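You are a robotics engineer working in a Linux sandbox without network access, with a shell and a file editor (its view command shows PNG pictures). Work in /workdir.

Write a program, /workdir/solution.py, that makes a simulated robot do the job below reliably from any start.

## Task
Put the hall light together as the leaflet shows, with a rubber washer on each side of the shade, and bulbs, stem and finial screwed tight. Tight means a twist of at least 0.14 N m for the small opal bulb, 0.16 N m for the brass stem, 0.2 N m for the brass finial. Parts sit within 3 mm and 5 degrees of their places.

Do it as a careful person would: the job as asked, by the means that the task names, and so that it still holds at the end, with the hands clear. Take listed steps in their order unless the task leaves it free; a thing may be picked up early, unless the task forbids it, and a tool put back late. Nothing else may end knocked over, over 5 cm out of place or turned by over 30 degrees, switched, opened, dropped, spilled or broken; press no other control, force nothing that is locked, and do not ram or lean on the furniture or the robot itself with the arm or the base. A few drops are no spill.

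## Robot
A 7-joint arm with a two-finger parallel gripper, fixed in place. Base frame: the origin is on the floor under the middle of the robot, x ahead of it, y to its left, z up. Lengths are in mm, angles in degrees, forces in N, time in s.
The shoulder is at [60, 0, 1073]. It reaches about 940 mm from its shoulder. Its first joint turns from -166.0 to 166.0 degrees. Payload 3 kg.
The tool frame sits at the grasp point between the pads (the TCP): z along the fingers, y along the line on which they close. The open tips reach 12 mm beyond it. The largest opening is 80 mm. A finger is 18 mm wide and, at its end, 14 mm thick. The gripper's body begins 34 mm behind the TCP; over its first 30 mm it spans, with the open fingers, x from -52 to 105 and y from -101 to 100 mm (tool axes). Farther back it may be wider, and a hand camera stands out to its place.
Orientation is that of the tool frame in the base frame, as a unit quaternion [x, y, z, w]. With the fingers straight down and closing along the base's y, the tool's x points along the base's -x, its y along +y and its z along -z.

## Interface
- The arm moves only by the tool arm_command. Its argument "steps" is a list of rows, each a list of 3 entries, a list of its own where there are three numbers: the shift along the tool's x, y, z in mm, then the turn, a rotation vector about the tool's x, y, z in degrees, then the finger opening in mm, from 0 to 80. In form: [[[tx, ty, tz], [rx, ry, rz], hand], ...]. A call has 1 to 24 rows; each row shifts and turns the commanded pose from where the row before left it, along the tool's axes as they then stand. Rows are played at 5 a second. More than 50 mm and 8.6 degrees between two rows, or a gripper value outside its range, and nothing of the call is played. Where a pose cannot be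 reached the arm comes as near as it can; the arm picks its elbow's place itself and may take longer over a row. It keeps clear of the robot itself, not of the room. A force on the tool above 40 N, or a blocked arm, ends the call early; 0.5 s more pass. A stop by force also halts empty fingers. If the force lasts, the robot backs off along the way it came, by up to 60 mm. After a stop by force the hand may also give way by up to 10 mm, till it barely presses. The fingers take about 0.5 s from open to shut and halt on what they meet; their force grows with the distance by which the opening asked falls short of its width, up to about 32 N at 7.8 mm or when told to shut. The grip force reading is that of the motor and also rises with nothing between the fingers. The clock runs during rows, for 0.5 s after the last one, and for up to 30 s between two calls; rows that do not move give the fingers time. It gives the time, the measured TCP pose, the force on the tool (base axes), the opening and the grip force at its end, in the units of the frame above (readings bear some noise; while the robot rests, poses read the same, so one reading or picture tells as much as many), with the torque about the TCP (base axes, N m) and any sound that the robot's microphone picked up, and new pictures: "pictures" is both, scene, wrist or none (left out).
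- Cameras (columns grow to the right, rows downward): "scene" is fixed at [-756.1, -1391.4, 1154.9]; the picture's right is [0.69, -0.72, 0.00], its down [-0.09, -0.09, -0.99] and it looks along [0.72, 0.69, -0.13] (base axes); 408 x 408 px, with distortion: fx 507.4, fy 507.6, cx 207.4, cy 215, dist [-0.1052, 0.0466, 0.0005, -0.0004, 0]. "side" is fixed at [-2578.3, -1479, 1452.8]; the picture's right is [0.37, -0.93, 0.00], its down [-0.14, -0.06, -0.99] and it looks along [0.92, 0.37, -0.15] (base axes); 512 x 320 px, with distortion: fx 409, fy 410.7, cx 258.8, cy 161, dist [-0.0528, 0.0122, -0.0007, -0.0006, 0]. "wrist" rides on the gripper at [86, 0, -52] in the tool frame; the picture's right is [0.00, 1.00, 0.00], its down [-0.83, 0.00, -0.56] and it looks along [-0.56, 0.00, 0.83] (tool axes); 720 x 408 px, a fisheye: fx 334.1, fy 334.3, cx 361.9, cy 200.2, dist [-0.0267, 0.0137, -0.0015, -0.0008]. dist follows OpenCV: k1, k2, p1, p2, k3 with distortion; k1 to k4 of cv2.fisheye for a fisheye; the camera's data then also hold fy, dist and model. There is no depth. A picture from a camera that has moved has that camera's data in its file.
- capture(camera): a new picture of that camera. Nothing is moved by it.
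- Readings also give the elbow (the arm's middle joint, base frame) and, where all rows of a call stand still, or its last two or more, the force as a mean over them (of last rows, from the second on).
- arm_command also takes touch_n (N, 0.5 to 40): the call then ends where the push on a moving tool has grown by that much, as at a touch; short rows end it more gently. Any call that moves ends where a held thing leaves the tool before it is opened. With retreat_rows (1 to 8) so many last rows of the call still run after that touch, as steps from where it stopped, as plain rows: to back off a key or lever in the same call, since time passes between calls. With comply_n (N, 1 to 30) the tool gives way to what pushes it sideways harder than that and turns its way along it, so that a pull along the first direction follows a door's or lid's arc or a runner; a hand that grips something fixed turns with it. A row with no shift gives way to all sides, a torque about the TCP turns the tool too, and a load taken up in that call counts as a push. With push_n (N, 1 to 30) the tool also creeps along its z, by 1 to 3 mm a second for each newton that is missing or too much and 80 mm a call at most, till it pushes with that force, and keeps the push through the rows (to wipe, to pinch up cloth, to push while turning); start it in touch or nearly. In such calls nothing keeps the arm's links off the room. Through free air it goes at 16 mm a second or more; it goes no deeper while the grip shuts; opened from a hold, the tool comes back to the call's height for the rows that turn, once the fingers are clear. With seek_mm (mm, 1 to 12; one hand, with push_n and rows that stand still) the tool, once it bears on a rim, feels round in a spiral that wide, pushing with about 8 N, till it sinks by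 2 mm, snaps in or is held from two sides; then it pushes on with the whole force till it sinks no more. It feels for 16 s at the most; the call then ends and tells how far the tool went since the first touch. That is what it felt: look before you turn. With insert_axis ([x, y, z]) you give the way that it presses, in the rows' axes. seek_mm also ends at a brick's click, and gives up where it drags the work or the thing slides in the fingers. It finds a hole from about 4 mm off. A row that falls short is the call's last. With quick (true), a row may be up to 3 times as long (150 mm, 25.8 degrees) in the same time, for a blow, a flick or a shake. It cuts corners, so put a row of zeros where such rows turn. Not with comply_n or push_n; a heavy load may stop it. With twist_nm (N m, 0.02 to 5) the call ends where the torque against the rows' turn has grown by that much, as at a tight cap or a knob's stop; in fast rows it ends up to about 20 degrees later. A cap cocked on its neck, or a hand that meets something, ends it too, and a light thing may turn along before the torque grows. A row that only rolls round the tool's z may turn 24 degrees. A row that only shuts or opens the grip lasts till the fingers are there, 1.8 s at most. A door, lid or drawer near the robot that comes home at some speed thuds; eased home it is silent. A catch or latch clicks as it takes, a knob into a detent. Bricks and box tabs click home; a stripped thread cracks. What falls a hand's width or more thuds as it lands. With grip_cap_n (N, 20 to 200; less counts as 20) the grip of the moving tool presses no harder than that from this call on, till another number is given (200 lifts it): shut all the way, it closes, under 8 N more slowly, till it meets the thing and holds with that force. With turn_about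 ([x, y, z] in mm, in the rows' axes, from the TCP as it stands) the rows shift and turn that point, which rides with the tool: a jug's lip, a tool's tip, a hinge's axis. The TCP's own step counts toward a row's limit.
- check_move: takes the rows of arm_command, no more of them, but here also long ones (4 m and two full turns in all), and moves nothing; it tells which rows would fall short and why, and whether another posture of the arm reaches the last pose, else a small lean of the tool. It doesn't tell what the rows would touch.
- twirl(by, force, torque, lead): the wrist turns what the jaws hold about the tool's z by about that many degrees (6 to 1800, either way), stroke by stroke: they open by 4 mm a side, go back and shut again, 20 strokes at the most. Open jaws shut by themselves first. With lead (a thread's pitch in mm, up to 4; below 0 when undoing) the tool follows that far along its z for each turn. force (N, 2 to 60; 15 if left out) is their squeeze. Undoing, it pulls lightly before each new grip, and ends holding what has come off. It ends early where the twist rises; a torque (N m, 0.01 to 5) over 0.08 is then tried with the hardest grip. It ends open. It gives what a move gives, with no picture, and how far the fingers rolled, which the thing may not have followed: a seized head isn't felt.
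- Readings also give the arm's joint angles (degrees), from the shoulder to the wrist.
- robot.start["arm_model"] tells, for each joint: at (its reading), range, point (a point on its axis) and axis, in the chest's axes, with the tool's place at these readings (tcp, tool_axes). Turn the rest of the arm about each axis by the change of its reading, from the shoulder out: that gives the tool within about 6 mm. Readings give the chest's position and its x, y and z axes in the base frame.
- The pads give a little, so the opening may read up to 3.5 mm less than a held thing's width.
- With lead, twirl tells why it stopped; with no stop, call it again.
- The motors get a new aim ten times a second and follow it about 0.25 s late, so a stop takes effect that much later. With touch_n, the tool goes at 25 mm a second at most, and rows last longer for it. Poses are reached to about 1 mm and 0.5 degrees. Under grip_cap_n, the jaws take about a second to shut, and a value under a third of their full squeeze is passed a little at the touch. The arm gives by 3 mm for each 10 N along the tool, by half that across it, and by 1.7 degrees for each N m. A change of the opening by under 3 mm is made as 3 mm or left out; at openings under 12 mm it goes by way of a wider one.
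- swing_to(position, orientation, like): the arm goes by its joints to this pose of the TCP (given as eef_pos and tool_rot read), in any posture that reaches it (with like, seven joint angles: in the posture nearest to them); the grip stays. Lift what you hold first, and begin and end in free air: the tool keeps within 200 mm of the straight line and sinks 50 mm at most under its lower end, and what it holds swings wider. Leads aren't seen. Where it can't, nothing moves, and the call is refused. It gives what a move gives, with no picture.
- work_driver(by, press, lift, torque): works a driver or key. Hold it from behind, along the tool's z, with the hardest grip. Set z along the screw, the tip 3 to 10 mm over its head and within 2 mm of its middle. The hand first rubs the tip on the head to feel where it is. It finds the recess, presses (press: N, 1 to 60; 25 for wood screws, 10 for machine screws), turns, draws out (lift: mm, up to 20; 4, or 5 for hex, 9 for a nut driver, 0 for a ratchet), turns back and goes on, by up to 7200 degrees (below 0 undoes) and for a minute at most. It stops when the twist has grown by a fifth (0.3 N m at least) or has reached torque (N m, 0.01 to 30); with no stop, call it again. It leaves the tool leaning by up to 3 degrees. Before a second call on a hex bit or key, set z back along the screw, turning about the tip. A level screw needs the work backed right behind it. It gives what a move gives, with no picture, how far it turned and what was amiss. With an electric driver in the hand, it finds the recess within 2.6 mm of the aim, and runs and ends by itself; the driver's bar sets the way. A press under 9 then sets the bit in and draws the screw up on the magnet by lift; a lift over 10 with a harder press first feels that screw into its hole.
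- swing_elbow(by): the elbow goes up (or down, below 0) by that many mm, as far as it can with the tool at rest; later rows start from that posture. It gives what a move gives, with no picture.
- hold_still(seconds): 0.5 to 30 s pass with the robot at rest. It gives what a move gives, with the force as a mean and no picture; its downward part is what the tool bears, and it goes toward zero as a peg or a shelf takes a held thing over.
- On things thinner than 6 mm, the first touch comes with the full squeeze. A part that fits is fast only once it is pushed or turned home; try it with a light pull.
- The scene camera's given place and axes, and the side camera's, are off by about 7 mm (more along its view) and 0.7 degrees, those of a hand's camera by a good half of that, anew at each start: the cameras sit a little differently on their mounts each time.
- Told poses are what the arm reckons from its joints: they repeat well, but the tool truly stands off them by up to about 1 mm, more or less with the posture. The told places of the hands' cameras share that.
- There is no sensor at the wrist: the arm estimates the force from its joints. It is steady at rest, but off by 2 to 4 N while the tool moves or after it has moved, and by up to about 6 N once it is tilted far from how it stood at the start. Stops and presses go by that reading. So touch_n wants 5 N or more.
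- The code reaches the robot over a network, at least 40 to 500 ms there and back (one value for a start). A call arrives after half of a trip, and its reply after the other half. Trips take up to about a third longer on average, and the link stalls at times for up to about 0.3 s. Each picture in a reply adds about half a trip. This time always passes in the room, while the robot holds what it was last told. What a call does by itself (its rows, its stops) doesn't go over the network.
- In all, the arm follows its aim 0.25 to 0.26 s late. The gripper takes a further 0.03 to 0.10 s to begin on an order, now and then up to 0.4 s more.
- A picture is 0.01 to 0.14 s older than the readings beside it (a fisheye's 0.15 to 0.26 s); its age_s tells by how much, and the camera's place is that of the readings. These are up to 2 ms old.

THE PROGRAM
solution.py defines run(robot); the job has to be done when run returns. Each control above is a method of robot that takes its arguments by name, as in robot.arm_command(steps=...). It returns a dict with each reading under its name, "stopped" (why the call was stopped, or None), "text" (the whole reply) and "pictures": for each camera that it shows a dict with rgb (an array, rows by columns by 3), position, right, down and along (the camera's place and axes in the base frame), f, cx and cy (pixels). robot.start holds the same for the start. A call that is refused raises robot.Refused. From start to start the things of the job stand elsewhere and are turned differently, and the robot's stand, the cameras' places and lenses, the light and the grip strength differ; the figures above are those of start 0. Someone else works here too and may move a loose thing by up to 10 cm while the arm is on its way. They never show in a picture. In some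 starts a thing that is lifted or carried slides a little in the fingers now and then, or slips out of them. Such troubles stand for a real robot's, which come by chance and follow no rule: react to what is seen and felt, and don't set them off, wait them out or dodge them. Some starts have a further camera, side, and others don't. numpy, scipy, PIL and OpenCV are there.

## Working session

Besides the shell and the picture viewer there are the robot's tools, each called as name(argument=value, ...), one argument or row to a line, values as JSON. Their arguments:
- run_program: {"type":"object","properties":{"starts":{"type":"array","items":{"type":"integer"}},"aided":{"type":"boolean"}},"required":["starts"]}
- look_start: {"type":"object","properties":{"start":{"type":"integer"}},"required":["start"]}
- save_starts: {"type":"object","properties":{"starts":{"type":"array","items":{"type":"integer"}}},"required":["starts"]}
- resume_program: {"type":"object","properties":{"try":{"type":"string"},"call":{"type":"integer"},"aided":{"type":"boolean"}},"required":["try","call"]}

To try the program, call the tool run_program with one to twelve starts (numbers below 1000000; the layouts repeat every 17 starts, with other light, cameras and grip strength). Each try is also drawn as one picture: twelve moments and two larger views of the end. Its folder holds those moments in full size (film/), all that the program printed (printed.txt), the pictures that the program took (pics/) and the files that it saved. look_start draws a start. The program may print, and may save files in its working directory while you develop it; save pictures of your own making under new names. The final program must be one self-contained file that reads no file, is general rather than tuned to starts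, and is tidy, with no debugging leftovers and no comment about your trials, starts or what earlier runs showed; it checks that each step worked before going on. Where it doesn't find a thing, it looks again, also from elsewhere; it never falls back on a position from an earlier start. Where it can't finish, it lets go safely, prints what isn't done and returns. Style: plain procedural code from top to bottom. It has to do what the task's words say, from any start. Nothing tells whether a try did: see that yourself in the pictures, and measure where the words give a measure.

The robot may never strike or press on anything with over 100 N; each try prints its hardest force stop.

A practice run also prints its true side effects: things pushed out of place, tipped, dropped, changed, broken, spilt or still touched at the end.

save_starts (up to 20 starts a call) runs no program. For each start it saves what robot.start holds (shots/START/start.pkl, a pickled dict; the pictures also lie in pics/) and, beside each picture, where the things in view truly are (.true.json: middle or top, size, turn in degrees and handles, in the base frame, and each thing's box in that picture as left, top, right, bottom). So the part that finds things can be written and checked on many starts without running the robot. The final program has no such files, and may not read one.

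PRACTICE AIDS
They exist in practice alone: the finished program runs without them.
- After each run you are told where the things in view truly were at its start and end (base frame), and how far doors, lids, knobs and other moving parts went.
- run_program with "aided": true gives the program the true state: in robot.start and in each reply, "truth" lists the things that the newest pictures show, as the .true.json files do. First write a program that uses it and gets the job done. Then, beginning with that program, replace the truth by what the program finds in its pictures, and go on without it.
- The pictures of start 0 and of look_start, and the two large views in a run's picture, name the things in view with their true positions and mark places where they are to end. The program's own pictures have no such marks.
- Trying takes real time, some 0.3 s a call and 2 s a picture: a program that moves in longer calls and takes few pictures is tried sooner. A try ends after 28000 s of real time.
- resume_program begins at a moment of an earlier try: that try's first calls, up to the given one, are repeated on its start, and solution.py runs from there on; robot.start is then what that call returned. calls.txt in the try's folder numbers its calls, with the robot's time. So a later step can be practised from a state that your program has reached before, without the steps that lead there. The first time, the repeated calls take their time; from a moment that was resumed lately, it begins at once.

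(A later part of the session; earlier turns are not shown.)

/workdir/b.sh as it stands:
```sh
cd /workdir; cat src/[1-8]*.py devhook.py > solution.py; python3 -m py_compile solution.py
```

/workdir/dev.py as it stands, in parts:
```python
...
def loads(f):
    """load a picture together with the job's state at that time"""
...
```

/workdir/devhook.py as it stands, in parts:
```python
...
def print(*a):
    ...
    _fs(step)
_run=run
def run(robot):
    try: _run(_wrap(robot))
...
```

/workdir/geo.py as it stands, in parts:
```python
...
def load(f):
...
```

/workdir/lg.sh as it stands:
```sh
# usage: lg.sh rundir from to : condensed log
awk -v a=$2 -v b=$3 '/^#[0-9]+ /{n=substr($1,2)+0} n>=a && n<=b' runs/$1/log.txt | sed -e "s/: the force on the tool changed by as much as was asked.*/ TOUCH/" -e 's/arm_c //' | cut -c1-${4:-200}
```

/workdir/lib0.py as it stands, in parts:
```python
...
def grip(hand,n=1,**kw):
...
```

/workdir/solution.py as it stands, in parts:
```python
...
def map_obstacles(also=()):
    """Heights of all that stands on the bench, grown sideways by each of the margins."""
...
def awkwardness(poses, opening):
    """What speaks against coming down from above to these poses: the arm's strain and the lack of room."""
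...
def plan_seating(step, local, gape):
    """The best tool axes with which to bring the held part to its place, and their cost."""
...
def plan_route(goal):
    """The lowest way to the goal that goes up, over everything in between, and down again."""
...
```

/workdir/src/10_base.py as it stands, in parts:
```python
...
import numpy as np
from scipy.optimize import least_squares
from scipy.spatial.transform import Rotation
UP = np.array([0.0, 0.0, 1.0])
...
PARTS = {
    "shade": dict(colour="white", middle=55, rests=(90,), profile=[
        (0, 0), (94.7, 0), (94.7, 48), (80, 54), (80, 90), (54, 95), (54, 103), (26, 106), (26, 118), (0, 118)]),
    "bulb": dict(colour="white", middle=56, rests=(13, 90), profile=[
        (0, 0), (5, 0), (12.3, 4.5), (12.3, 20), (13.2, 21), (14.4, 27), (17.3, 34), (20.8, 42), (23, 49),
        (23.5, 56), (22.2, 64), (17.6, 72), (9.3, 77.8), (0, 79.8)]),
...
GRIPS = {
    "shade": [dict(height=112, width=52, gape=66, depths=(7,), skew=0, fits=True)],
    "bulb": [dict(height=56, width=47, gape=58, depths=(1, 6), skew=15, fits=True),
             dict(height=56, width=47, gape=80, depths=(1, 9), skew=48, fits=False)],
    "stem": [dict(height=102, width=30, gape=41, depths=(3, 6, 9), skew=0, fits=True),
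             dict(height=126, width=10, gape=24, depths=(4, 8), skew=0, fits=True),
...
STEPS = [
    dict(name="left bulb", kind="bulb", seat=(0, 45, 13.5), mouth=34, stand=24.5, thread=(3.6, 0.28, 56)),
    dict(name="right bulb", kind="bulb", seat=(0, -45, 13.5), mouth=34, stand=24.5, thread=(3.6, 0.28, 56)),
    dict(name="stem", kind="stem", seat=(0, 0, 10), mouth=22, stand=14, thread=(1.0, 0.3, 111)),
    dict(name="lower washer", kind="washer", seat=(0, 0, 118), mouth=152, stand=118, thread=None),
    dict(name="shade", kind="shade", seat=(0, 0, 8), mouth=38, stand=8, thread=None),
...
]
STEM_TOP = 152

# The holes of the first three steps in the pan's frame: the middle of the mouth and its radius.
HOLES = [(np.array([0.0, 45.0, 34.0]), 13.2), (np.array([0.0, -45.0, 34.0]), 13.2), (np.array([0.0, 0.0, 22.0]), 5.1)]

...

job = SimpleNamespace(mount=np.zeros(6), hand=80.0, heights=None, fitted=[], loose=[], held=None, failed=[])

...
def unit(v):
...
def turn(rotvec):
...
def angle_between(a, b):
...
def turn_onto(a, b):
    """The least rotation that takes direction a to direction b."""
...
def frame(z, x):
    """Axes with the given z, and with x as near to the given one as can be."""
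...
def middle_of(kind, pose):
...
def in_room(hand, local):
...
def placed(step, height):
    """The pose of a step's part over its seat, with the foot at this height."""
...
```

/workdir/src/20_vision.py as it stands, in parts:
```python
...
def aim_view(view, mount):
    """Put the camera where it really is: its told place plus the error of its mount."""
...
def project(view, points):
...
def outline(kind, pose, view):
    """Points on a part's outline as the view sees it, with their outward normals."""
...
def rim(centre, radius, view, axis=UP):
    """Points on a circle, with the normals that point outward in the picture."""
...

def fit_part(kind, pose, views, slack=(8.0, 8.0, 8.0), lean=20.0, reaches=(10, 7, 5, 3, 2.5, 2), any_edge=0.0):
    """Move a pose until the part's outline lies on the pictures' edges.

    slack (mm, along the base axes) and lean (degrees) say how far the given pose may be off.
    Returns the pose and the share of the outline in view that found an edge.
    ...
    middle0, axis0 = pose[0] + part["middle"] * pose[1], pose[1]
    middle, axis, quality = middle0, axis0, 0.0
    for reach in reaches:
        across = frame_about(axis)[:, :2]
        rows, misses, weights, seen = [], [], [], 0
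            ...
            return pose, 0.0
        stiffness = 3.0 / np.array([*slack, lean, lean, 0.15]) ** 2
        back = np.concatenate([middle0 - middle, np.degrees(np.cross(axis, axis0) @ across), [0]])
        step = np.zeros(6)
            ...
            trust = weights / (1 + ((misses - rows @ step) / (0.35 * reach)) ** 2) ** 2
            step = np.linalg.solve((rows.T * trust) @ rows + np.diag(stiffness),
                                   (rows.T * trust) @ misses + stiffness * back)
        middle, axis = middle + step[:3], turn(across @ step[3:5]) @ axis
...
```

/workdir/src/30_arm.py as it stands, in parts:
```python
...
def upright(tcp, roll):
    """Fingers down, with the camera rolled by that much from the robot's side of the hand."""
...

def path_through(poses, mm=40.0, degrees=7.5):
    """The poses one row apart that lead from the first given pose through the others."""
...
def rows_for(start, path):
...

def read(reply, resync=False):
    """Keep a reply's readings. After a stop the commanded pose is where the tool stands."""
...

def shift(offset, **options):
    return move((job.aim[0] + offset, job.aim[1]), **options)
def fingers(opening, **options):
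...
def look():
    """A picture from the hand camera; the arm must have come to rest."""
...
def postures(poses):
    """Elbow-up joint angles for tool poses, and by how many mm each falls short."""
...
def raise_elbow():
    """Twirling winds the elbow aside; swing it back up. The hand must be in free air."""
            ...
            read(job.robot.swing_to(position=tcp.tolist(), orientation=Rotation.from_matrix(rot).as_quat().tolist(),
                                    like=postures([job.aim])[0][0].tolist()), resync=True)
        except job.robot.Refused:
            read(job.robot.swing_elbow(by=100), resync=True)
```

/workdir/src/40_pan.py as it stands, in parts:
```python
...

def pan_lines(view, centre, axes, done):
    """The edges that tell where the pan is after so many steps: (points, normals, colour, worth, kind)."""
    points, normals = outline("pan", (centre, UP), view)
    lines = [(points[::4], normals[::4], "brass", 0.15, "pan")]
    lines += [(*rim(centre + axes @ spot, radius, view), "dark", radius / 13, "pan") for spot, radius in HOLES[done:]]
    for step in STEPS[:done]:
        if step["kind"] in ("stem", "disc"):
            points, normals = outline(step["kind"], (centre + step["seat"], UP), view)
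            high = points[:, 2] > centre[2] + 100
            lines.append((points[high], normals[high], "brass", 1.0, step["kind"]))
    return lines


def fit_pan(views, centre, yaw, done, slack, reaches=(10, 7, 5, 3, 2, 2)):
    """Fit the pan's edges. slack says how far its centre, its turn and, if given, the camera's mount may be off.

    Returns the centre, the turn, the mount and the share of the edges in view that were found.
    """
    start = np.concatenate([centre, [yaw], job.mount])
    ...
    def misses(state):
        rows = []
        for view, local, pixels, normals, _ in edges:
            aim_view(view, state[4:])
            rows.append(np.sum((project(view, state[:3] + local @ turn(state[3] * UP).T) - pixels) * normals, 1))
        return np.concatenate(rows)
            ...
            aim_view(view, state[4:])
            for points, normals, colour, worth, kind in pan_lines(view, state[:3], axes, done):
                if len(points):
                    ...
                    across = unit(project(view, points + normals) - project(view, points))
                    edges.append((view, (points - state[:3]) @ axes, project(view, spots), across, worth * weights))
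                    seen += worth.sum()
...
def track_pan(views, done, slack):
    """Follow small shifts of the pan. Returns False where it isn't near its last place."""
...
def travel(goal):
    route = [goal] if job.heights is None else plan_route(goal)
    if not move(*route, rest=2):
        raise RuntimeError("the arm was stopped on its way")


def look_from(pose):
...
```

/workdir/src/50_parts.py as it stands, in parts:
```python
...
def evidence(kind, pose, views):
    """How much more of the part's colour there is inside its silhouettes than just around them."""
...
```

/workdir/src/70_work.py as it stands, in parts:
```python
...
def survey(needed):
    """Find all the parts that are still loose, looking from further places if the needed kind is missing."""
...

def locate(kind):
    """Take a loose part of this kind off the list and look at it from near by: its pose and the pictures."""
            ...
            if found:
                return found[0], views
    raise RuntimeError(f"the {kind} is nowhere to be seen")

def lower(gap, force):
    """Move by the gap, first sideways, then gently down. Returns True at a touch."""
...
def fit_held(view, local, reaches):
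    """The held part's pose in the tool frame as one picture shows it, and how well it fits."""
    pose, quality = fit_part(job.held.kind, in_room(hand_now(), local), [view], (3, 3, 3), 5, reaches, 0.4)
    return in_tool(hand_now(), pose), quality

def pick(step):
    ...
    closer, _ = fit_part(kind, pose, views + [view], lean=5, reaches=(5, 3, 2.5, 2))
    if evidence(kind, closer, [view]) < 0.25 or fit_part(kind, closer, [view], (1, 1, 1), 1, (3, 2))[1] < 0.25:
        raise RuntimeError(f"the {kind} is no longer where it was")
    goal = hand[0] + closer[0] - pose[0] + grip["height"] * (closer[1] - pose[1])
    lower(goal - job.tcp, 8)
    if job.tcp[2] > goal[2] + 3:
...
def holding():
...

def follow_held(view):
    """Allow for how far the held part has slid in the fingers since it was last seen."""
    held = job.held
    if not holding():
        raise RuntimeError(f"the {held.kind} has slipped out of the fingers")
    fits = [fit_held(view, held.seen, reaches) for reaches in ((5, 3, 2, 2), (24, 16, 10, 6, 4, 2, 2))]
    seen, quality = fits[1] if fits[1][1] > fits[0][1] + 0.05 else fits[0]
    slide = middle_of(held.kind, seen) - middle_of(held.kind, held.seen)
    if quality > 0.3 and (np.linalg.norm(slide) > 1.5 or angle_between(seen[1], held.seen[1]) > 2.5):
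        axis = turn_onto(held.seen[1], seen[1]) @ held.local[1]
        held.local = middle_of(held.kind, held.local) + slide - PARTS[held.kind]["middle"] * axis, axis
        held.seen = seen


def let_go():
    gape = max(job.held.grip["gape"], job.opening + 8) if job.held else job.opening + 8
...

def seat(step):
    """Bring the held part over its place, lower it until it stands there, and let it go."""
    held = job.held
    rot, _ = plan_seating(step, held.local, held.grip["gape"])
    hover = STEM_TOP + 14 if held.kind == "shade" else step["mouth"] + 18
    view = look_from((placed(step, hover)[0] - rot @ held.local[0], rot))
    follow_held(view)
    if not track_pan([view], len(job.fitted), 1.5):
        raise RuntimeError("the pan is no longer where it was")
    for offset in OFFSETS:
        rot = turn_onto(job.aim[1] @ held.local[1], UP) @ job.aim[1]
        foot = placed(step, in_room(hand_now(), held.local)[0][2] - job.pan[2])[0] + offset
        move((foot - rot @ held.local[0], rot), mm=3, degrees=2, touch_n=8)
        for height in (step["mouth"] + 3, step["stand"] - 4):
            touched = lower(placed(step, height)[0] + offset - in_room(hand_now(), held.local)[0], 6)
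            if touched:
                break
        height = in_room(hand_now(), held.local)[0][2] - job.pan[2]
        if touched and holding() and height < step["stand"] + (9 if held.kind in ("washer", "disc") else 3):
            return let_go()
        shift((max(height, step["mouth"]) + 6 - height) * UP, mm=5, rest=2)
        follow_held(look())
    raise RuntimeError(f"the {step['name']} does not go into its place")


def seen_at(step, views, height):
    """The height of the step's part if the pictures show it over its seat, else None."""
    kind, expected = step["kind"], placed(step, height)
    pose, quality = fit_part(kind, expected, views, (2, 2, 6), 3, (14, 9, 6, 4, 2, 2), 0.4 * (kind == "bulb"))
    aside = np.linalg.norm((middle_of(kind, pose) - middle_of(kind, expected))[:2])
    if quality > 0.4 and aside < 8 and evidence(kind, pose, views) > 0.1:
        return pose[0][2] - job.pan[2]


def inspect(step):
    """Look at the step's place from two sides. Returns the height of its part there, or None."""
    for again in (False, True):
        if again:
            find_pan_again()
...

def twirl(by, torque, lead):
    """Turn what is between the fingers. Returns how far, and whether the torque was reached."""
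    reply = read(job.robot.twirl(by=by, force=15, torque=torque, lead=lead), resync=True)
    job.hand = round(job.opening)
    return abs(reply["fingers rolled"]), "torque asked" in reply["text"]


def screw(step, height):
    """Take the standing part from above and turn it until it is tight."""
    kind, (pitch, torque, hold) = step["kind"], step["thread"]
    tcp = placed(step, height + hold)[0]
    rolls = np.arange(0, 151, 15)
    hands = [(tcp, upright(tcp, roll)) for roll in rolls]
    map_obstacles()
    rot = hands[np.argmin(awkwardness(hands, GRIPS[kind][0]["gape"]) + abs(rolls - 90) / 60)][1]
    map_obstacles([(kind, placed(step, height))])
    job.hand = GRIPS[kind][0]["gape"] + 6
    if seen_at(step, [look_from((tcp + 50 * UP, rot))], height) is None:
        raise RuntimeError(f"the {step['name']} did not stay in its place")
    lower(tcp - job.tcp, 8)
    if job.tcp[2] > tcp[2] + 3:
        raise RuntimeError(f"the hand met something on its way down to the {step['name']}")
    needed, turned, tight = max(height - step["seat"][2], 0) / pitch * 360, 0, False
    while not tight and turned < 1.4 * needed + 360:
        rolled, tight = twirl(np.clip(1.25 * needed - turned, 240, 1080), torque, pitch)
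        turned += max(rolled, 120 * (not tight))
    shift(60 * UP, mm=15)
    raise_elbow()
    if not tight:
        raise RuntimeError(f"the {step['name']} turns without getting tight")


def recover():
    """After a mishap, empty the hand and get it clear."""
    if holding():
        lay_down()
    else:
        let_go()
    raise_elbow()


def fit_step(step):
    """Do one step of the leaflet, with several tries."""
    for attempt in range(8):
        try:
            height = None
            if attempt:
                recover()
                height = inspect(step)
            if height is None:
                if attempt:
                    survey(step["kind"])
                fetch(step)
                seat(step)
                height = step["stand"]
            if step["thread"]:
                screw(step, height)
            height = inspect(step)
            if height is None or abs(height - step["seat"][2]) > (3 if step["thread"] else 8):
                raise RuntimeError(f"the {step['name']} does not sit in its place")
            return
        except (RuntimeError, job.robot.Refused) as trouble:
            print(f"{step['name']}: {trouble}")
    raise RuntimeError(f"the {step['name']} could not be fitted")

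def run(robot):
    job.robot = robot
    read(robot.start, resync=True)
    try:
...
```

View /workdir/v/a.png

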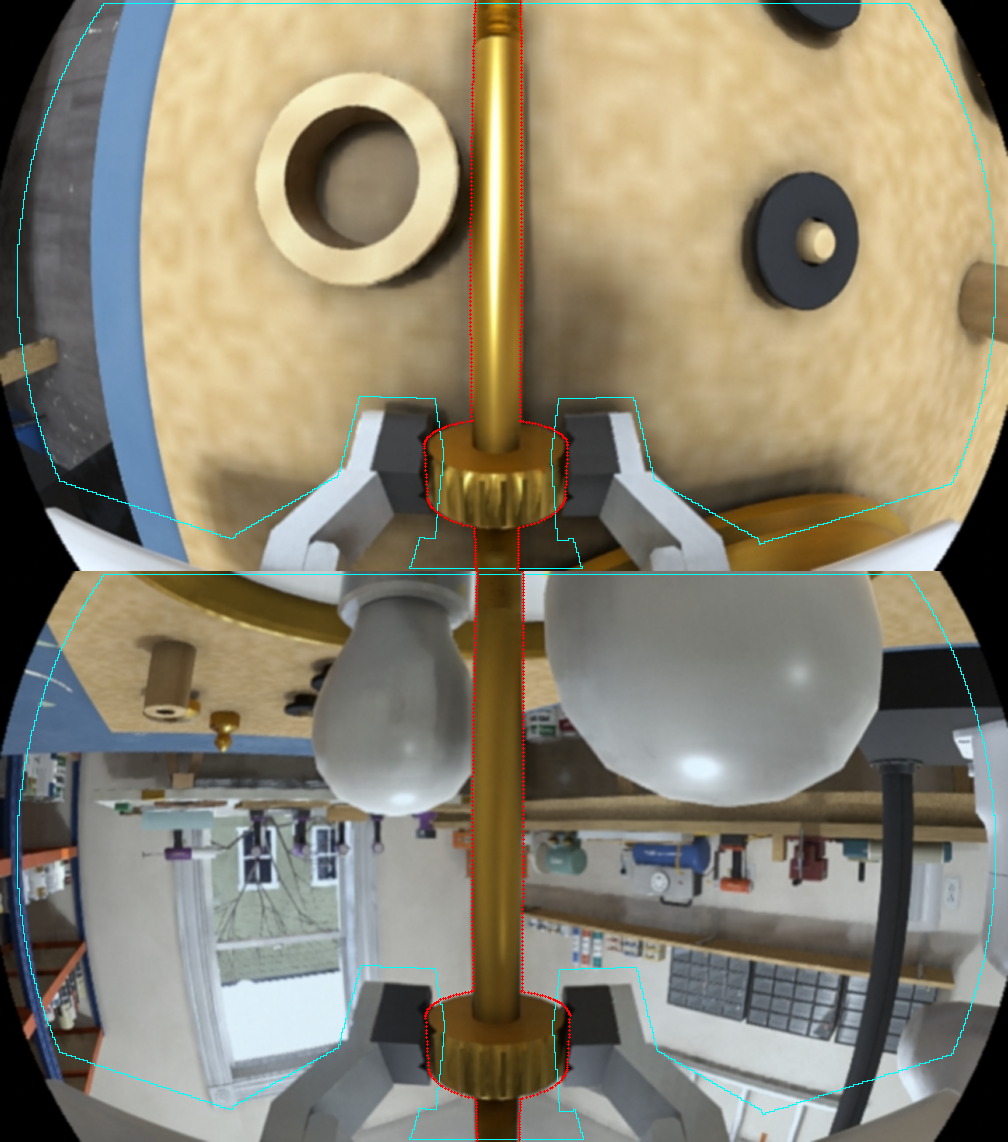

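```bash
cd /workdir && python3 - <<'E'
p='src/20_vision.py'; s=open(p).read()
s=s.replace('''def fit_part(kind, pose, views, slack=(8.0, 8.0, 8.0), lean=20.0,''','''def fit_part(kind, pose, views, slack=8 * np.eye(3), lean=20.0,''')
s=s.replace('''    slack (mm, along the base axes) and lean (degrees) say how far the given pose may be off.''','''    The columns of slack (mm) and lean (degrees) say how far the given pose may be off.''')
s=s.replace('''        stiffness = 3.0 / np.array([*slack, lean, lean, 0.15]) ** 2
''','')
s=s.replace('''    middle, axis, quality = middle0, axis0, 0.0
''','''    middle, axis, quality = middle0, axis0, 0.0
    stiffness = 3 * np.linalg.inv(block_diag(slack @ slack.T, lean ** 2, lean ** 2, 0.15 ** 2))
''')
s=s.replace('''            step = np.linalg.solve((rows.T * trust) @ rows + np.diag(stiffness),
                                   (rows.T * trust) @ misses + stiffness * back)''','''            step = np.linalg.solve((rows.T * trust) @ rows + stiffness, (rows.T * trust) @ misses + stiffness @ back)''')
open(p,'w').write(s)
p='src/10_base.py'; s=open(p).read()
s=s.replace('from scipy.optimize import least_squares','from scipy.linalg import block_diag')
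open(p,'w').write(s)

p='src/40_pan.py'; s=open(p).read()
a=s.index('def pan_lines'); b=s.index('def fit_pan')
s=s[:a]+'''def pan_lines(view, centre, axes, done):
    """The edges that tell where the pan is after so many steps.

    Each is (points, normals, colour, worth, kind, the spot in the pan's frame that they go round).
    """
    points, normals = outline("pan", (centre, UP), view)
    lines = [(points[::4], normals[::4], "brass", 0.15, "pan", UP)]
    for spot, radius in HOLES[done:]:
        lines.append((*rim(centre + axes @ spot, radius, view), "dark", radius / 13, "pan", spot))
    for step in STEPS[:done]:
        if step["kind"] in ("stem", "disc"):
            points, normals = outline(step["kind"], (centre + step["seat"], UP), view)
            high = points[:, 2] > centre[2] + 100
            lines.append((points[high], normals[high], "brass", 1.0, step["kind"], UP))
    return lines


'''+s[b:]
s=s.replace('''        for view, local, pixels, normals, _ in edges:
            aim_view(view, state[4:])
            rows.append(np.sum((project(view, state[:3] + local @ turn(state[3] * UP).T) - pixels) * normals, 1))''','''        for view, spot, around, pixels, normals, _ in edges:
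            aim_view(view, state[4:])
            rows.append(np.sum((project(view, state[:3] + turn(state[3] * UP) @ spot + around) - pixels) * normals, 1))''')
s=s.replace("for points, normals, colour, worth, kind in pan_lines","for points, normals, colour, worth, kind, spot in pan_lines")
s=s.replace('''                    edges.append((view, (points - state[:3]) @ axes, project(view, spots), across, worth * weights))''','''                    around = points - state[:3] - axes @ spot
                    edges.append((view, spot, around, project(view, spots), across, worth * weights))''')
open(p,'w').write(s)

p='src/70_work.py'; s=open(p).read()
s=s.replace('''    """The held part's pose in the tool frame as one picture shows it, and how well it fits."""
    pose, quality = fit_part(job.held.kind, in_room(hand_now(), local), [view], (3, 3, 3), 5, reaches, 0.4)
''','''    """The held part's pose in the tool frame, and how well it fits. One picture doesn't tell its distance."""
    pose = in_room(hand_now(), local)
    gripped = pose[0] + job.held.grip["height"] * pose[1]
    slack = frame(gripped - view["eye"], job.rot[:, 1]) * [0.1, 3, 0.02]
    pose, quality = fit_part(job.held.kind, pose, [view], slack, 3, reaches, 0.4)
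''')
s=s.replace("[view], (1, 1, 1), 1, (3, 2))","[view], np.eye(3), 1, (3, 2))")
s=s.replace("views, (2, 2, 6), 3, (14, 9, 6, 4, 2, 2), 0.4 * (kind == \"bulb\"))","views, np.diag([2, 2, 6]), 3, (14, 9, 6, 4, 2, 2), 0.4)")
open(p,'w').write(s)
E
cat > t14.py <<'E'
from dev import *
d=sys.argv[1]; ref=None; last=None
for f in sorted(glob.glob('runs/%s/p*.pkl'%d)):
    st=pickle.load(open(f,'rb'))['state']
    if not st['held']: ref=None; continue
    v=loads(f); k=job.held.kind
    if ref is None:
        loc=job.held.local; ref,q=fit_held(v,loc,(8,5,3,2,2)); n=0
        print(f[-8:],k,'ref',middle_of(k,ref)-middle_of(k,loc),(ref[1]-loc[1])*57.3,'%.2f'%q)
    elif n<3:
        n+=1
        for r in ((5,3,2,2),(24,16,10,6,4,2,2)):
            s,q=fit_held(v,ref,r); print('      ',middle_of(k,s)-middle_of(k,ref),(s[1]-ref[1])*57.3,'%.2f'%q,end='')
        print()
E
python3 t14.py 022_start4
```

```text
p036.pkl bulb ref [0.16 0.02 0.26] [0.13 1.   0.21] 0.75
       [-0.22  0.01 -0.35] [0.36 0.26 0.51] 0.79       [-0.22  0.01 -0.35] [0.35 0.24 0.5 ] 0.79
p064.pkl bulb ref [0.07 0.03 0.12] [0.03 1.19 0.05] 0.89
       [ 0.19 -0.04  0.31] [-0.03 -1.01 -0.06] 0.77       [ 0.2  -0.04  0.32] [ 0.02 -1.15  0.04] 0.76
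p095.pkl stem ref [-0.26  0.05 -0.4 ] [-0.08 -0.16  0.13] 0.91
       [ 0.   -0.12  0.  ] [ 0.97  0.26 -1.56] 0.83       [ 0.04 -0.13  0.06] [ 1.1   0.26 -1.76] 0.85
       [ 0.07 -0.13  0.11] [ 0.74  0.25 -1.2 ] 0.89       [ 0.09 -0.13  0.14] [ 0.82  0.25 -1.33] 0.89
       [ 0.02 -0.08  0.03] [ 0.73  0.03 -1.18] 0.88       [ 0.04 -0.08  0.06] [ 0.77  0.04 -1.25] 0.87
p217.pkl stem ref [0.12 0.14 0.19] [ 0.01 -0.29 -0.01] 0.97
       [-0.08 -0.07 -0.13] [ 0.65  0.49 -0.52] 0.89       [-0.09 -0.07 -0.14] [ 0.67  0.49 -0.54] 0.89
       [ 0.06 -0.05  0.09] [ 0.74  0.42 -0.59] 0.88       [ 0.06 -0.05  0.09] [ 0.71  0.43 -0.57] 0.88
p250.pkl washer ref [-0.24  0.02 -0.34] [ 0.57 -0.68 -0.01] 0.80
       [-0.09 -0.01 -0.13] [-1.53 -1.29  0.09] 0.88       [-0.09 -0.01 -0.13] [-1.55 -1.33  0.09] 0.90
p270.pkl shade ref [0.   0.   0.01] [0.14 0.26 0.  ] 0.89
       [-0.2  -0.   -0.28] [0.34 0.38 0.01] 0.78       [-0.2  -0.   -0.27] [0.34 0.38 0.01] 0.78
p291.pkl washer ref [-0.09  0.04 -0.13] [ 0.81 -0.85 -0.03] 0.87
       [-0.16  0.01 -0.22] [-1.02 -1.14  0.07] 0.92       [-0.16  0.01 -0.22] [-1.02 -1.16  0.07] 0.93
       [-0.3  -0.03 -0.43] [ 0.49 -1.72  0.04] 0.90       [-0.29 -0.03 -0.41] [ 0.46 -1.46  0.03] 0.94
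       [-0.12 -0.03 -0.17] [ 4.04 -1.27  0.03] 0.94       [-0.12 -0.03 -0.17] [ 4.03 -1.27  0.03] 0.94
p327.pkl disc ref [0.5  0.06 0.73] [-2.07  0.87 -0.49] 0.89
       [0.05 0.05 0.07] [ 1.83 -2.6   0.46] 0.74       [0.04 0.05 0.06] [ 1.79 -2.63  0.45] 0.74
p347.pkl finial ref [-0.92  0.01 -1.28] [0.56 0.53 0.  ] 0.46
       [0.02 0.   0.02] [2.53 0.8  0.08] 0.51       [-0.07  0.02 -0.1 ] [1.2  2.82 0.11] 0.45
```

```bash
cd /workdir && cat > t15.py <<'E'
from dev import *
import re
for d in sys.argv[1:]:
    L=open('runs/%s/log.txt'%d).read().split('\n'); pics=[]
    for l in L:
        m=re.match(r'#(\d+) picture',l)
        if m: pics.append(int(m[1]))
        if l.startswith('    seen_at'):
            v=loads('runs/%s/p%03d.pkl'%(d,pics[-1])); two=v['rgb'] is not None and job.opening>78
            vs=[v]+([loads('runs/%s/p%03d.pkl'%(d,pics[-2]))] if two else [])
            i=len(job.fitted); out=[]
            for j in (i,i+1):
                if j>7 or (j>i and not two): continue
                st=STEPS[j]; k=st['kind']; h=st['seat'][2] if two else st['stand']
                if j>i:
                    for w in vs: w['things'].append((STEPS[i]['kind'],placed(STEPS[i],STEPS[i]['seat'][2])))
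                e=placed(st,h)
                for ae in (0,0.4):
                    p,q=fit_part(k,e,vs,np.diag([2,2,6]),3,(14,9,6,4,2,2),ae)
                    out.append('%s q%.2f ev%.2f %s'%(k if ae==0 else '',q,evidence(k,p,vs),(middle_of(k,p)-middle_of(k,e)).round(0)))
                out.append('|')
            print(pics[-1],*out)
            if pics[-1]>370 and d.startswith('022'): break
E
python3 t15.py 022_start4
```

```text
45 bulb q0.65 ev0.74 [0. 0. 1.]  q0.85 ev0.73 [0. 0. 1.] |
55 bulb q0.27 ev0.56 [-1.  2.  2.]  q0.70 ev0.54 [0. 1. 0.] | bulb q0.00 ev-0.09 [ 1.  0. -2.]  q0.26 ev-0.12 [-0.  0.  4.] |
75 bulb q0.23 ev0.54 [0. 1. 6.]  q0.70 ev0.50 [-1.  0.  0.] |
85 bulb q0.39 ev0.65 [-0. -0.  1.]  q0.75 ev0.65 [-0. -0.  1.] | stem q0.10 ev0.12 [-1.  2. -1.]  q0.23 ev0.12 [ 0.  2. -2.] |
197 stem q0.07 ev0.02 [1. 1. 6.]  q0.23 ev-0.00 [-1. -2.  4.] | washer q0.03 ev0.02 [ 0. -0.  1.]  q0.23 ev0.01 [3. 0. 2.] |
232 stem q0.47 ev0.71 [-1.  1. -0.]  q0.76 ev0.70 [-0.  1. -0.] |
241 stem q0.43 ev0.70 [-1. -1.  0.]  q0.68 ev0.68 [ 0. -1.  0.] | washer q0.00 ev-0.00 [0. 0. 0.]  q0.50 ev-0.01 [ 0.  1. -7.] |
261 washer q0.93 ev0.67 [ 0. -1. -0.]  q0.90 ev0.67 [ 0. -1. -0.] | shade q0.06 ev0.55 [-0.  2. -5.]  q0.30 ev0.52 [-0.  3. -3.] |
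282 shade q0.69 ev0.84 [ 1.  0. -1.]  q0.87 ev0.84 [ 0.  0. -0.] | washer q0.00 ev0.00 [0. 0. 0.]  q0.15 ev0.00 [-3. -3.  2.] |
318 washer q0.98 ev0.70 [1. 0. 0.]  q0.99 ev0.70 [ 1.  0. -0.] | disc q0.06 ev0.15 [ 0. -1. -6.]  q0.21 ev0.15 [-5.  1. -1.] |
338 disc q0.80 ev0.93 [-1.  0. -0.]  q0.89 ev0.93 [-1.  0. -0.] | finial q0.13 ev0.55 [-0. -0. -5.]  q0.20 ev0.55 [-0.  0. -5.] |
356 finial q0.42 ev0.67 [-1.  0. -0.]  q0.65 ev0.65 [-0.  1. -1.] |
367 finial q0.37 ev0.61 [ 1. -0. -1.]  q0.69 ev0.61 [ 1. -1. -1.] |
373 finial q0.36 ev0.61 [ 1. -0. -1.]  q0.61 ev0.61 [ 0. -0. -1.] |
```

```bash
cd /workdir && sh lg.sh 022_start4 524 536 330 | grep -v picture; grep -c "reach" runs/022_start4/log.txt; grep "reach" runs/022_start4/log.txt | cut -c1-260 | head -5
```

```text
#525 1384s 24 h 80.0 [532.4, 218.7, 966.5] tilt 0 F [0.0, 0.9, -1.7] op 79.8 J [6, 3, 20, 131, -2, 45, -110] 
#526 1387s 11 h 80.0 [530.1, 219.4, 966.4] tilt 0 F [-0.1, 0.2, -1.3] op 79.8 J [4, 3, 21, 132, -2, 45, -169] 
    seen_at None q 0.38 ev 0.63 finial [539.3 219.6 907.9] t1 ERR [ 0.3 -0.4 -1.1] t1
    fit_pan [538.9 220.4 751.7] yaw 343.3 q 0.57
#528 1393s 24 h 80.0 [402.3, 42.9, 1012.7] tilt 0 F [-0.7, 1.4, -1.9] op 79.8 J [-20, -36, 28, 159, 20, 56, -31] 
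#529 1395s 6 h 80.0 [386.0, 20.7, 1018.5] tilt 0 F [-0.2, 1.0, -2.2] op 79.8 J [-24, -42, 29, 161, 22, 59, -14] 
#531 1398s 12 h 80.0 [370.5, 329.2, 1017.8] tilt 0 F [0.0, 0.7, -1.2] op 79.8 J [-13, -23, 57, 140, 24, 55, 28] 
#533 1401s 10 h 80.0 [364.6, 548.4, 1017.2] tilt 0 F [0.1, 0.5, -0.7] op 79.8 J [9, 30, 61, 104, -29, 64, 59] 
>>> finial: the arm was stopped on its way
#534 1402s 2 h 80.0 [364.5, 548.5, 1017.1] tilt 0 F [-0.1, 0.4, -0.8] op 79.8 J [9, 30, 61, 104, -29, 64, 59] 
#535 1403s 3 h 80.0 [364.2, 548.1, 1062.0] tilt 0 F [-1.2, 1.7, -3.3] op 79.8 J [8, 26, 62, 100, -25, 69, 57] 
#536 1406s swing h  [364.3, 548.1, 1061.8] tilt 0 F [-1.5, 0.6, -3.6] op 79.8 J [61, 14, 0, 101, 0, 65, 41] 
0
```

```bash
cd /workdir && python3 - <<'E'
p='src/30_arm.py'; s=open(p).read()
a=s.index('def read('); b=s.index('def shift(')
s=s[:a]+'''def read(reply, stopped=False):
    """Keep a reply's readings, and let them draw job.aim, the estimate of the commanded pose, after them."""
    job.reply, job.opening = reply, reply["opening"]
    job.tcp = np.array(reply["eef_pos"], float)
    job.rot = Rotation.from_quat(reply["tool_rot"]).as_matrix()
    gap, spin = job.tcp - job.aim[0], Rotation.from_matrix(job.rot @ job.aim[1].T).as_rotvec(degrees=True)
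    stopped = stopped or reply["stopped"] or np.linalg.norm(gap) > 8
    job.aim = (job.aim[0] + gap * (1 if stopped else 0.3), turn(spin * (1 if spin @ spin > 4 else 0.3)) @ job.aim[1])
    return not stopped


def move(*poses, mm=40.0, degrees=7.5, rest=0, **options):
    """Go through the poses, then stand for so many rows. Returns False where it was stopped or fell short."""
    path = path_through([job.aim, *poses], mm, degrees)
    path += (path or [job.aim])[-1:] * rest
    while path:
        batch, path = path[:24], path[24:]
        rows = rows_for(job.aim, batch)
        job.aim = batch[-1]
        if not read(job.robot.arm_command(steps=rows, **options)):
            return False
    return True


'''+s[b:]
s=s.replace('''                                    like=postures([job.aim])[0][0].tolist()), resync=True)''','''                                    like=postures([job.aim])[0][0].tolist()))''')
s=s.replace("read(job.robot.swing_elbow(by=100), resync=True)","read(job.robot.swing_elbow(by=100))")
s=s.replace("def path_through(poses, mm=40.0","def path_through(poses, mm=40.0")
open(p,'w').write(s)

p='src/10_base.py'; s=open(p).read()
s=s.replace("job = SimpleNamespace(mount=np.zeros(6), hand=80.0, heights=None, fitted=[], loose=[], held=None, failed=[])",
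"""job = SimpleNamespace(aim=(np.zeros(3), np.eye(3)), hand=80.0, mount=np.zeros(6), heights=None,
                      fitted=[], loose=[], held=None, failed=[], turned=0.0)""")
s=s.replace("STEM_TOP = 152\n","STEM_TOP = 152\nSHADE_HOLE = 114\nATTEMPTS = 8\n")
open(p,'w').write(s)

p='src/40_pan.py'; s=open(p).read()
s=s.replace('''    route = [goal] if job.heights is None else plan_route(goal)
    if not move(*route, rest=2):
        raise RuntimeError("the arm was stopped on its way")
''','''    for _ in range(2):
        if move(*([goal] if job.heights is None else plan_route(goal)), rest=2):
            return
        if job.reply["stopped"]:
            raise RuntimeError(f"the arm was stopped on its way ({job.reply['stopped']})")
    raise RuntimeError("the arm falls short of a pose")
''')
open(p,'w').write(s)

p='src/70_work.py'; s=open(p).read()
s=s.replace('''    goal = hand[0] + closer[0] - pose[0] + grip["height"] * (closer[1] - pose[1])
''','''    closer = levelled(kind, closer)
    goal = hand[0] + closer[0] - pose[0] + grip["height"] * (closer[1] - pose[1])
''')
s=s.replace('''                return found[0], views
''','''                return levelled(kind, found[0]), views
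''')
s=s.replace('''def locate(kind):''','''def levelled(kind, pose):
    """A flat-footed part that looks nearly upright stands upright."""
    if kind not in ("bulb", "stem") and angle_between(pose[1], UP) < 7:
        return middle_of(kind, pose) - PARTS[kind]["middle"] * UP, UP
    return pose


def locate(kind):''')
a=s.index('def follow_held'); b=s.index('def let_go')
s=s[:a]+'''def follow_held(view):
    """Allow for how far the held part has slid in the fingers since it was last seen."""
    held, height = job.held, job.held.grip["height"]
    if not holding():
        raise RuntimeError(f"the {held.kind} has slipped out of the fingers")
    fits = [fit_held(view, held.seen, reaches) for reaches in ((5, 3, 2, 2), (24, 16, 10, 6, 4, 2, 2))]
    seen, quality = fits[1] if fits[1][1] > fits[0][1] + 0.05 else fits[0]
    slide, tip = seen[0] - held.seen[0] + height * (seen[1] - held.seen[1]), (seen[1] - held.seen[1]) * [1, 0, 1]
    if quality > 0.35 and (np.linalg.norm(slide) > 1.2 or np.linalg.norm(tip) > np.radians(4)):
        axis = unit(held.local[1] + tip)
        held.local, held.seen = (held.local[0] + slide + height * (held.local[1] - axis), axis), seen


'''+s[b:]
a=s.index('def seat('); b=s.index('def inspect(')
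s=s[:a]+'''def seat(step):
    """Bring the held part over its place, lower it until it stands there, and let it go."""
    held = job.held
    hole = SHADE_HOLE if held.kind == "shade" else 0

    def gap_to(height):
        foot, axis = in_room(hand_now(), held.local)
        return placed(step, height + hole)[0] - foot - hole * axis

    rot, _ = plan_seating(step, held.local, held.grip["gape"])
    view = look_from((placed(step, STEM_TOP + 14 if hole else step["mouth"] + 18)[0] - rot @ held.local[0], rot))
    follow_held(view)
    if not track_pan([view], len(job.fitted), 1.5):
        raise RuntimeError("the pan is no longer where it was")
    for offset in OFFSETS:
        axis = job.rot @ held.local[1]
        if angle_between(axis, UP) > 2:
            move((job.aim[0], turn_onto(axis, UP) @ job.aim[1]), degrees=2, touch_n=8)
        touched = lower(gap_to(step["mouth"] + 3) + offset, 6) or lower(gap_to(step["stand"] - 4) + offset, 6)
        if touched and holding() and gap_to(step["stand"])[2] > (-9 if held.kind in ("washer", "disc") else -3):
            job.turned = 0.0
            return let_go()
        shift((max(gap_to(step["mouth"])[2], 0) + 6) * UP, mm=5, rest=2)
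        follow_held(look())
    raise RuntimeError(f"the {step['name']} does not go into its place")


def seen_at(step, views, height):
    """The height of the step's part if the pictures show it over its seat, else None."""
    kind, expected = step["kind"], placed(step, height)
    pose, quality = fit_part(kind, expected, views, np.diag([2, 2, 6]), 3, (14, 9, 6, 4, 2, 2), 0.4)
    aside = np.linalg.norm((middle_of(kind, pose) - middle_of(kind, expected))[:2])
    if quality > 0.42 and aside < 8 and evidence(kind, pose, views) > 0.25:
        return pose[0][2] - job.pan[2]
    return None


'''+s[b:]
a=s.index('def twirl('); b=s.index('def recover(')
s=s[:a]+'''def twirl(by, torque, lead):
    """Turn what is between the fingers. Returns whether the torque was reached."""
    read(job.robot.twirl(by=by, force=15, torque=torque, lead=lead), stopped=True)
    job.hand = round(job.opening)
    job.turned += np.sign(by) * abs(job.reply["fingers rolled"])
    return "torque asked" in job.reply["text"]


def screw(step):
    """Take the standing part from above and turn it until it is tight."""
    kind, (pitch, torque, hold) = step["kind"], step["thread"]
    needed = (step["stand"] - step["seat"][2]) / pitch * 360
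    height = np.interp(job.turned, [0, needed], [step["stand"], step["seat"][2]])
    tcp = placed(step, height + hold)[0]
    rolls = np.arange(0, 151, 15)
    hands = [(tcp, upright(tcp, roll)) for roll in rolls]
    map_obstacles()
    rot = hands[np.argmin(awkwardness(hands, GRIPS[kind][0]["gape"]) + abs(rolls - 90) / 60)][1]
    map_obstacles([(kind, placed(step, height))])
    job.hand = GRIPS[kind][0]["gape"] + 6
    if seen_at(step, [look_from((tcp + 50 * UP, rot))], height) is None and inspect(step) is None:
        raise RuntimeError(f"the {step['name']} did not stay in its place")
    job.hand = GRIPS[kind][0]["gape"] + 6
    if np.linalg.norm(job.tcp - tcp - 50 * UP) > 8:
        tcp = placed(step, height + hold)[0]
        travel((tcp + 50 * UP, rot))
    lower(tcp - job.tcp, 8)
    if job.tcp[2] > tcp[2] + 3:
        raise RuntimeError(f"the hand met something on its way down to the {step['name']}")
    for _ in range(6):
        tight = twirl(np.clip(1.35 * needed - job.turned, 360, 1080), torque, pitch)
        if tight or job.turned > 1.6 * needed:
            break
    if tight and job.turned < 0.65 * needed:
        twirl(-job.turned - 120, 2 * torque, -pitch)
        job.turned = 0.0
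        raise RuntimeError(f"the {step['name']} ran tight too early")
    if not tight:
        raise RuntimeError(f"the {step['name']} turns without getting tight")
    shift(60 * UP, mm=15)
    raise_elbow()


'''+s[b:]
a=s.index('def fit_step('); b=s.index('def run(')
s=s[:a]+'''def fit_step(step):
    """Do one step of the leaflet, with several tries."""
    for attempt in range(ATTEMPTS):
        try:
            if attempt:
                recover()
            if not attempt or inspect(step) is None:
                if attempt:
                    survey(step["kind"])
                fetch(step)
                seat(step)
            if step["thread"]:
                screw(step)
            if inspect(step) is None and not step["thread"]:
                raise RuntimeError(f"the {step['name']} does not sit in its place")
            return
        except (RuntimeError, job.robot.Refused) as trouble:
            print(f"{step['name']}: {trouble}")
    raise RuntimeError(f"the {step['name']} could not be fitted")


'''+s[b:]
s=s.replace("read(robot.start, resync=True)","read(robot.start)")
open(p,'w').write(s)
p='devhook.py'; s=open(p).read()
s=s.replace("_run=run\n","ATTEMPTS=4\n_run=run\n")
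open(p,'w').write(s)
E
sh b.sh; python3 -m pyflakes solution.py 2>/dev/null | head
```

```text
(no output)
```

run_program(
  starts=[0,2,3,5,7,13],
  aided=true,
)

```text
start 0: the program ran to its end; ended at 854 s after 223 calls; force stops 0; side effects: none; picture: runs/023_start0/film.png
truly, at the start (base frame, mm): rubber shade washer middle [686.0, -35.0, 762.0], turned -135.0 degrees; stepped glass shade middle [331.0, -424.0, 811.0], turned -15.0 degrees; rubber shade washer middle [735.0, 14.0, 762.0], turned -135.0 degrees; brass trim disc middle [817.0, -46.0, 765.0], turned -135.0 degrees; small opal bulb middle [522.0, 9.0, 772.0], turned 58.0 degrees; small opal bulb middle [715.0, 139.0, 771.0], turned 104.0 degrees; brass stem middle [755.0, -137.0, 764.0], turned -71.0 degrees; brass finial middle [622.0, 74.0, 768.0], turned 98.0 degrees
truly, at the end (base frame, mm): stepped glass shade middle [572.0, -190.0, 819.0], turned -16.0 degrees; brass trim disc middle [573.0, -191.0, 887.0], turned 55.0 degrees; small opal bulb middle [604.0, -158.0, 804.0], turned 55.0 degrees; small opal bulb middle [541.0, -222.0, 804.0], turned -155.0 degrees; brass finial middle [573.0, -190.0, 909.0], turned 14.0 degrees; hall light pan middle [573.0, -190.0, 769.0], turned -135.0 degrees; hall light board middle [552.0, -170.0, 763.0], turned -135.0 degrees; hall light leaflet middle [783.0, -367.0, 873.0], turned -136.0 degrees
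#222 finial: done

start 2: the program ran to its end; ended at 953 s after 234 calls; force stops 0; side effects: none; picture: runs/023_start2/film.png
truly, at the start (base frame, mm): rubber shade washer middle [660.0, 460.0, 762.0], turned -90.0 degrees; stepped glass shade middle [665.0, -48.0, 811.0], turned -147.0 degrees; rubber shade washer middle [660.0, 530.0, 762.0], turned -90.0 degrees; brass trim disc middle [760.0, 545.0, 765.0], turned -90.0 degrees; small opal bulb middle [510.0, 439.0, 772.0], turned -69.0 degrees; small opal bulb middle [635.0, 676.0, 772.0], turned -14.0 degrees; brass stem middle [590.0, 457.0, 764.0], turned -14.0 degrees; brass finial middle [566.0, 602.0, 768.0], turned 104.0 degrees; hall light board middle [660.0, 270.0, 763.0], turned -90.0 degrees; hall light pan middle [690.0, 270.0, 769.0], turned -90.0 degrees
truly, at the end (base frame, mm): rubber shade washer middle [690.0, 270.0, 872.0], turned -88.0 degrees; stepped glass shade middle [690.0, 269.0, 819.0], turned -146.0 degrees; brass trim disc middle [689.0, 269.0, 887.0], turned 170.0 degrees; small opal bulb middle [690.0, 315.0, 804.0], turned -79.0 degrees; small opal bulb middle [689.0, 225.0, 804.0], turned -37.0 degrees; brass stem middle [689.0, 270.0, 833.0], turned -54.0 degrees; brass finial middle [689.0, 270.0, 909.0], turned 47.0 degrees; hall light pan middle [689.0, 270.0, 769.0], turned -90.0 degrees; hall light board middle [660.0, 270.0, 763.0], turned -90.0 degrees; hall light leaflet middle [999.0, 267.0, 873.0], turned -93.0 degrees
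#233 finial: done

start 3: the program ran to its end; ended at 990 s after 328 calls; force stops 0; side effects: none; picture: runs/023_start3/film.png
truly, at the start (base frame, mm): rubber shade washer middle [560.0, 410.0, 762.0], turned -90.0 degrees; stepped glass shade middle [521.0, -87.0, 811.0], turned -155.0 degrees; rubber shade washer middle [560.0, 480.0, 762.0], turned -90.0 degrees; brass trim disc middle [660.0, 495.0, 765.0], turned -90.0 degrees; small opal bulb middle [383.0, 406.0, 769.0], turned -150.0 degrees; small opal bulb middle [513.0, 582.0, 772.0], turned 43.0 degrees; brass stem middle [644.0, 372.0, 764.0], turned -88.0 degrees; brass finial middle [536.0, 675.0, 751.0], turned -170.0 degrees; hall light board middle [560.0, 220.0, 763.0], turned -90.0 degrees; hall light pan middle [590.0, 220.0, 769.0], turned -90.0 degrees
truly, at the end (base frame, mm): stepped glass shade middle [522.0, -87.0, 811.0], turned -158.0 degrees; rubber shade washer middle [589.0, 220.0, 876.0], turned -89.0 degrees; small opal bulb middle [590.0, 175.0, 804.0], turned 11.0 degrees; small opal bulb middle [590.0, 265.0, 804.0], turned -67.0 degrees; brass stem middle [590.0, 220.0, 833.0], turned -125.0 degrees; orange crew t-shirt middle [891.0, -262.0, 785.0], its own corners (two of the hem, then the upper outer ends) [[934.0, -163.0, 742.0], [915.0, -195.0, 741.0], [852.0, -165.0, 770.0], [865.0, -166.0, 744.0]], the middle of its top edge [869.0, -322.0, 818.0], 12% lying open; hall light leaflet middle [858.0, 195.0, 873.0], turned -91.0 degrees
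#194 shade: the arm was stopped on its way (stopped in row 5: the held thing left the tool; the commanded pose is now the measured one)
#223 upper washer: the upper washer does not sit in its place
#257 upper washer: the washer is nowhere to be seen
#291 upper washer: the washer is nowhere to be seen
#325 upper washer: the washer is nowhere to be seen
#325 Stopped: the upper washer could not be fitted. Not done: upper washer, trim disc, finial.

start 5: the program ran to its end; ended at 975 s after 232 calls; force stops 0; side effects: none; picture: runs/023_start5/film.png
truly, at the start (base frame, mm): rubber shade washer middle [510.0, 460.0, 762.0], turned -90.0 degrees; stepped glass shade middle [559.0, 19.0, 811.0], turned -112.0 degrees; rubber shade washer middle [510.0, 530.0, 762.0], turned -90.0 degrees; brass trim disc middle [610.0, 545.0, 765.0], turned -90.0 degrees; small opal bulb middle [343.0, 397.0, 770.0], turned -176.0 degrees; small opal bulb middle [550.0, 733.0, 759.0], turned -162.0 degrees; brass stem middle [353.0, 322.0, 761.0], turned -174.0 degrees; brass finial middle [503.0, 588.0, 768.0], turned -109.0 degrees
truly, at the end (base frame, mm): stepped glass shade middle [539.0, 270.0, 819.0], turned -111.0 degrees; rubber shade washer middle [539.0, 270.0, 880.0], turned -69.0 degrees; brass trim disc middle [539.0, 271.0, 887.0], turned 141.0 degrees; small opal bulb middle [539.0, 225.0, 804.0], turned -28.0 degrees; small opal bulb middle [539.0, 315.0, 804.0], turned -77.0 degrees; brass stem middle [539.0, 270.0, 833.0], turned -43.0 degrees; brass finial middle [539.0, 270.0, 909.0], turned -119.0 degrees; hall light pan middle [539.0, 270.0, 769.0], turned -90.0 degrees; hall light board middle [510.0, 270.0, 763.0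], turned -90.0 degrees; hall light leaflet middle [830.0, 210.0, 873.0], turned -80.0 degrees
truly, parts that move: white move-in carton left wall turns from 90 (shut) to 0 (open) degrees: 2 at the start, 2 to 2 on the way, 2 at the end; white move-in carton left top flap turns from 90 (shut) to 0 (open) degrees: 0 at the start, 0 to 0 on the way, 0 at the end
#231 finial: done

start 7: the program ran to its end; ended at 918 s after 240 calls; force stops 0; side effects: none; picture: runs/023_start7/film.png
truly, at the start (base frame, mm): rubber shade washer middle [248.0, 544.0, 765.0], turned -44.0 degrees; stepped glass shade middle [614.0, 156.0, 811.0], turned -135.0 degrees; rubber shade washer middle [198.0, 594.0, 762.0], turned -45.0 degrees; brass trim disc middle [258.0, 675.0, 765.0], turned -45.0 degrees; small opal bulb middle [128.0, 436.0, 772.0], turned 172.0 degrees; small opal bulb middle [161.0, 656.0, 772.0], turned 91.0 degrees; brass stem middle [308.0, 556.0, 767.0], turned -63.0 degrees; brass finial middle [99.0, 627.0, 768.0], turned 122.0 degrees; hall light board middle [382.0, 410.0, 763.0], turned -45.0 degrees; hall light pan middle [403.0, 431.0, 769.0], turned -45.0 degrees
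truly, at the end (base frame, mm): stepped glass shade middle [403.0, 432.0, 819.0], turned -139.0 degrees; brass trim disc middle [403.0, 431.0, 887.0], turned -72.0 degrees; small opal bulb middle [435.0, 399.0, 804.0], turned -23.0 degrees; small opal bulb middle [372.0, 463.0, 804.0], turned -32.0 degrees; brass stem middle [403.0, 431.0, 833.0], turned -15.0 degrees; brass finial middle [403.0, 431.0, 909.0], turned 91.0 degrees; hall light pan middle [403.0, 431.0, 769.0], turned -45.0 degrees; hall light board middle [382.0, 410.0, 763.0], turned -45.0 degrees; hall light leaflet middle [621.0, 650.0, 873.0], turned -47.0 degrees
truly, parts that move: white move-in carton left wall turns from 90 (shut) to 0 (open) degrees: 2 at the start, 2 to 2 on the way, 2 at the end; white move-in carton front top flap turns from 90 (shut) to 0 (open) degrees: 0 at the start, 0 to 0 on the way, 0 at the end; white move-in carton left top flap turns from 90 (shut) to 0 (open) degrees: 0 at the start, 0 to 0 on the way, 0 at the end
#239 finial: done

start 13: the program ran to its end; ended at 906 s after 226 calls; force stops 0; side effects: none; picture: runs/023_start13/film.png
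truly, at the start (base frame, mm): rubber shade washer middle [610.0, 460.0, 762.0], turned -90.0 degrees; stepped glass shade middle [661.0, -76.0, 811.0], turned 29.0 degrees; rubber shade washer middle [610.0, 530.0, 762.0], turned -90.0 degrees; brass trim disc middle [710.0, 545.0, 765.0], turned -90.0 degrees; small opal bulb middle [446.0, 381.0, 770.0], turned -163.0 degrees; small opal bulb middle [533.0, 603.0, 772.0], turned 153.0 degrees; brass stem middle [688.0, 477.0, 764.0], turned -81.0 degrees; brass finial middle [499.0, 514.0, 768.0], turned -128.0 degrees; hall light pan middle [640.0, 270.0, 769.0], turned -90.0 degrees; hall light board middle [610.0, 270.0, 763.0], turned -90.0 degrees
truly, at the end (base frame, mm): stepped glass shade middle [639.0, 268.0, 819.0], turned 29.0 degrees; brass trim disc middle [639.0, 268.0, 887.0], turned -111.0 degrees; small opal bulb middle [639.0, 223.0, 804.0], turned -42.0 degrees; small opal bulb middle [639.0, 313.0, 804.0], turned -89.0 degrees; brass stem middle [639.0, 268.0, 833.0], turned -55.0 degrees; brass finial middle [639.0, 268.0, 909.0], turned 149.0 degrees; hall light pan middle [639.0, 268.0, 769.0], turned -90.0 degrees; hall light board middle [610.0, 270.0, 763.0], turned -90.0 degrees; hall light leaflet middle [928.0, 354.0, 873.0], turned -86.0 degrees
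truly, parts that move: white move-in carton left bottom flap turns from 90 (shut) to 0 (open) degrees: 0 at the start, 0 to 0 on the way, 0 at the end; white move-in carton left wall turns from 90 (shut) to 0 (open) degrees: 2 at the start, 2 to 2 on the way, 2 at the end; white move-in carton front top flap turns from 90 (shut) to 0 (open) degrees: 0 at the start, 0 to 0 on the way, 0 at the end; white move-in carton left top flap turns from 90 (shut) to 0 (open) degrees: 0 at the start, 0 to 0 on the way, 0 at the end
#225 finial: done
```

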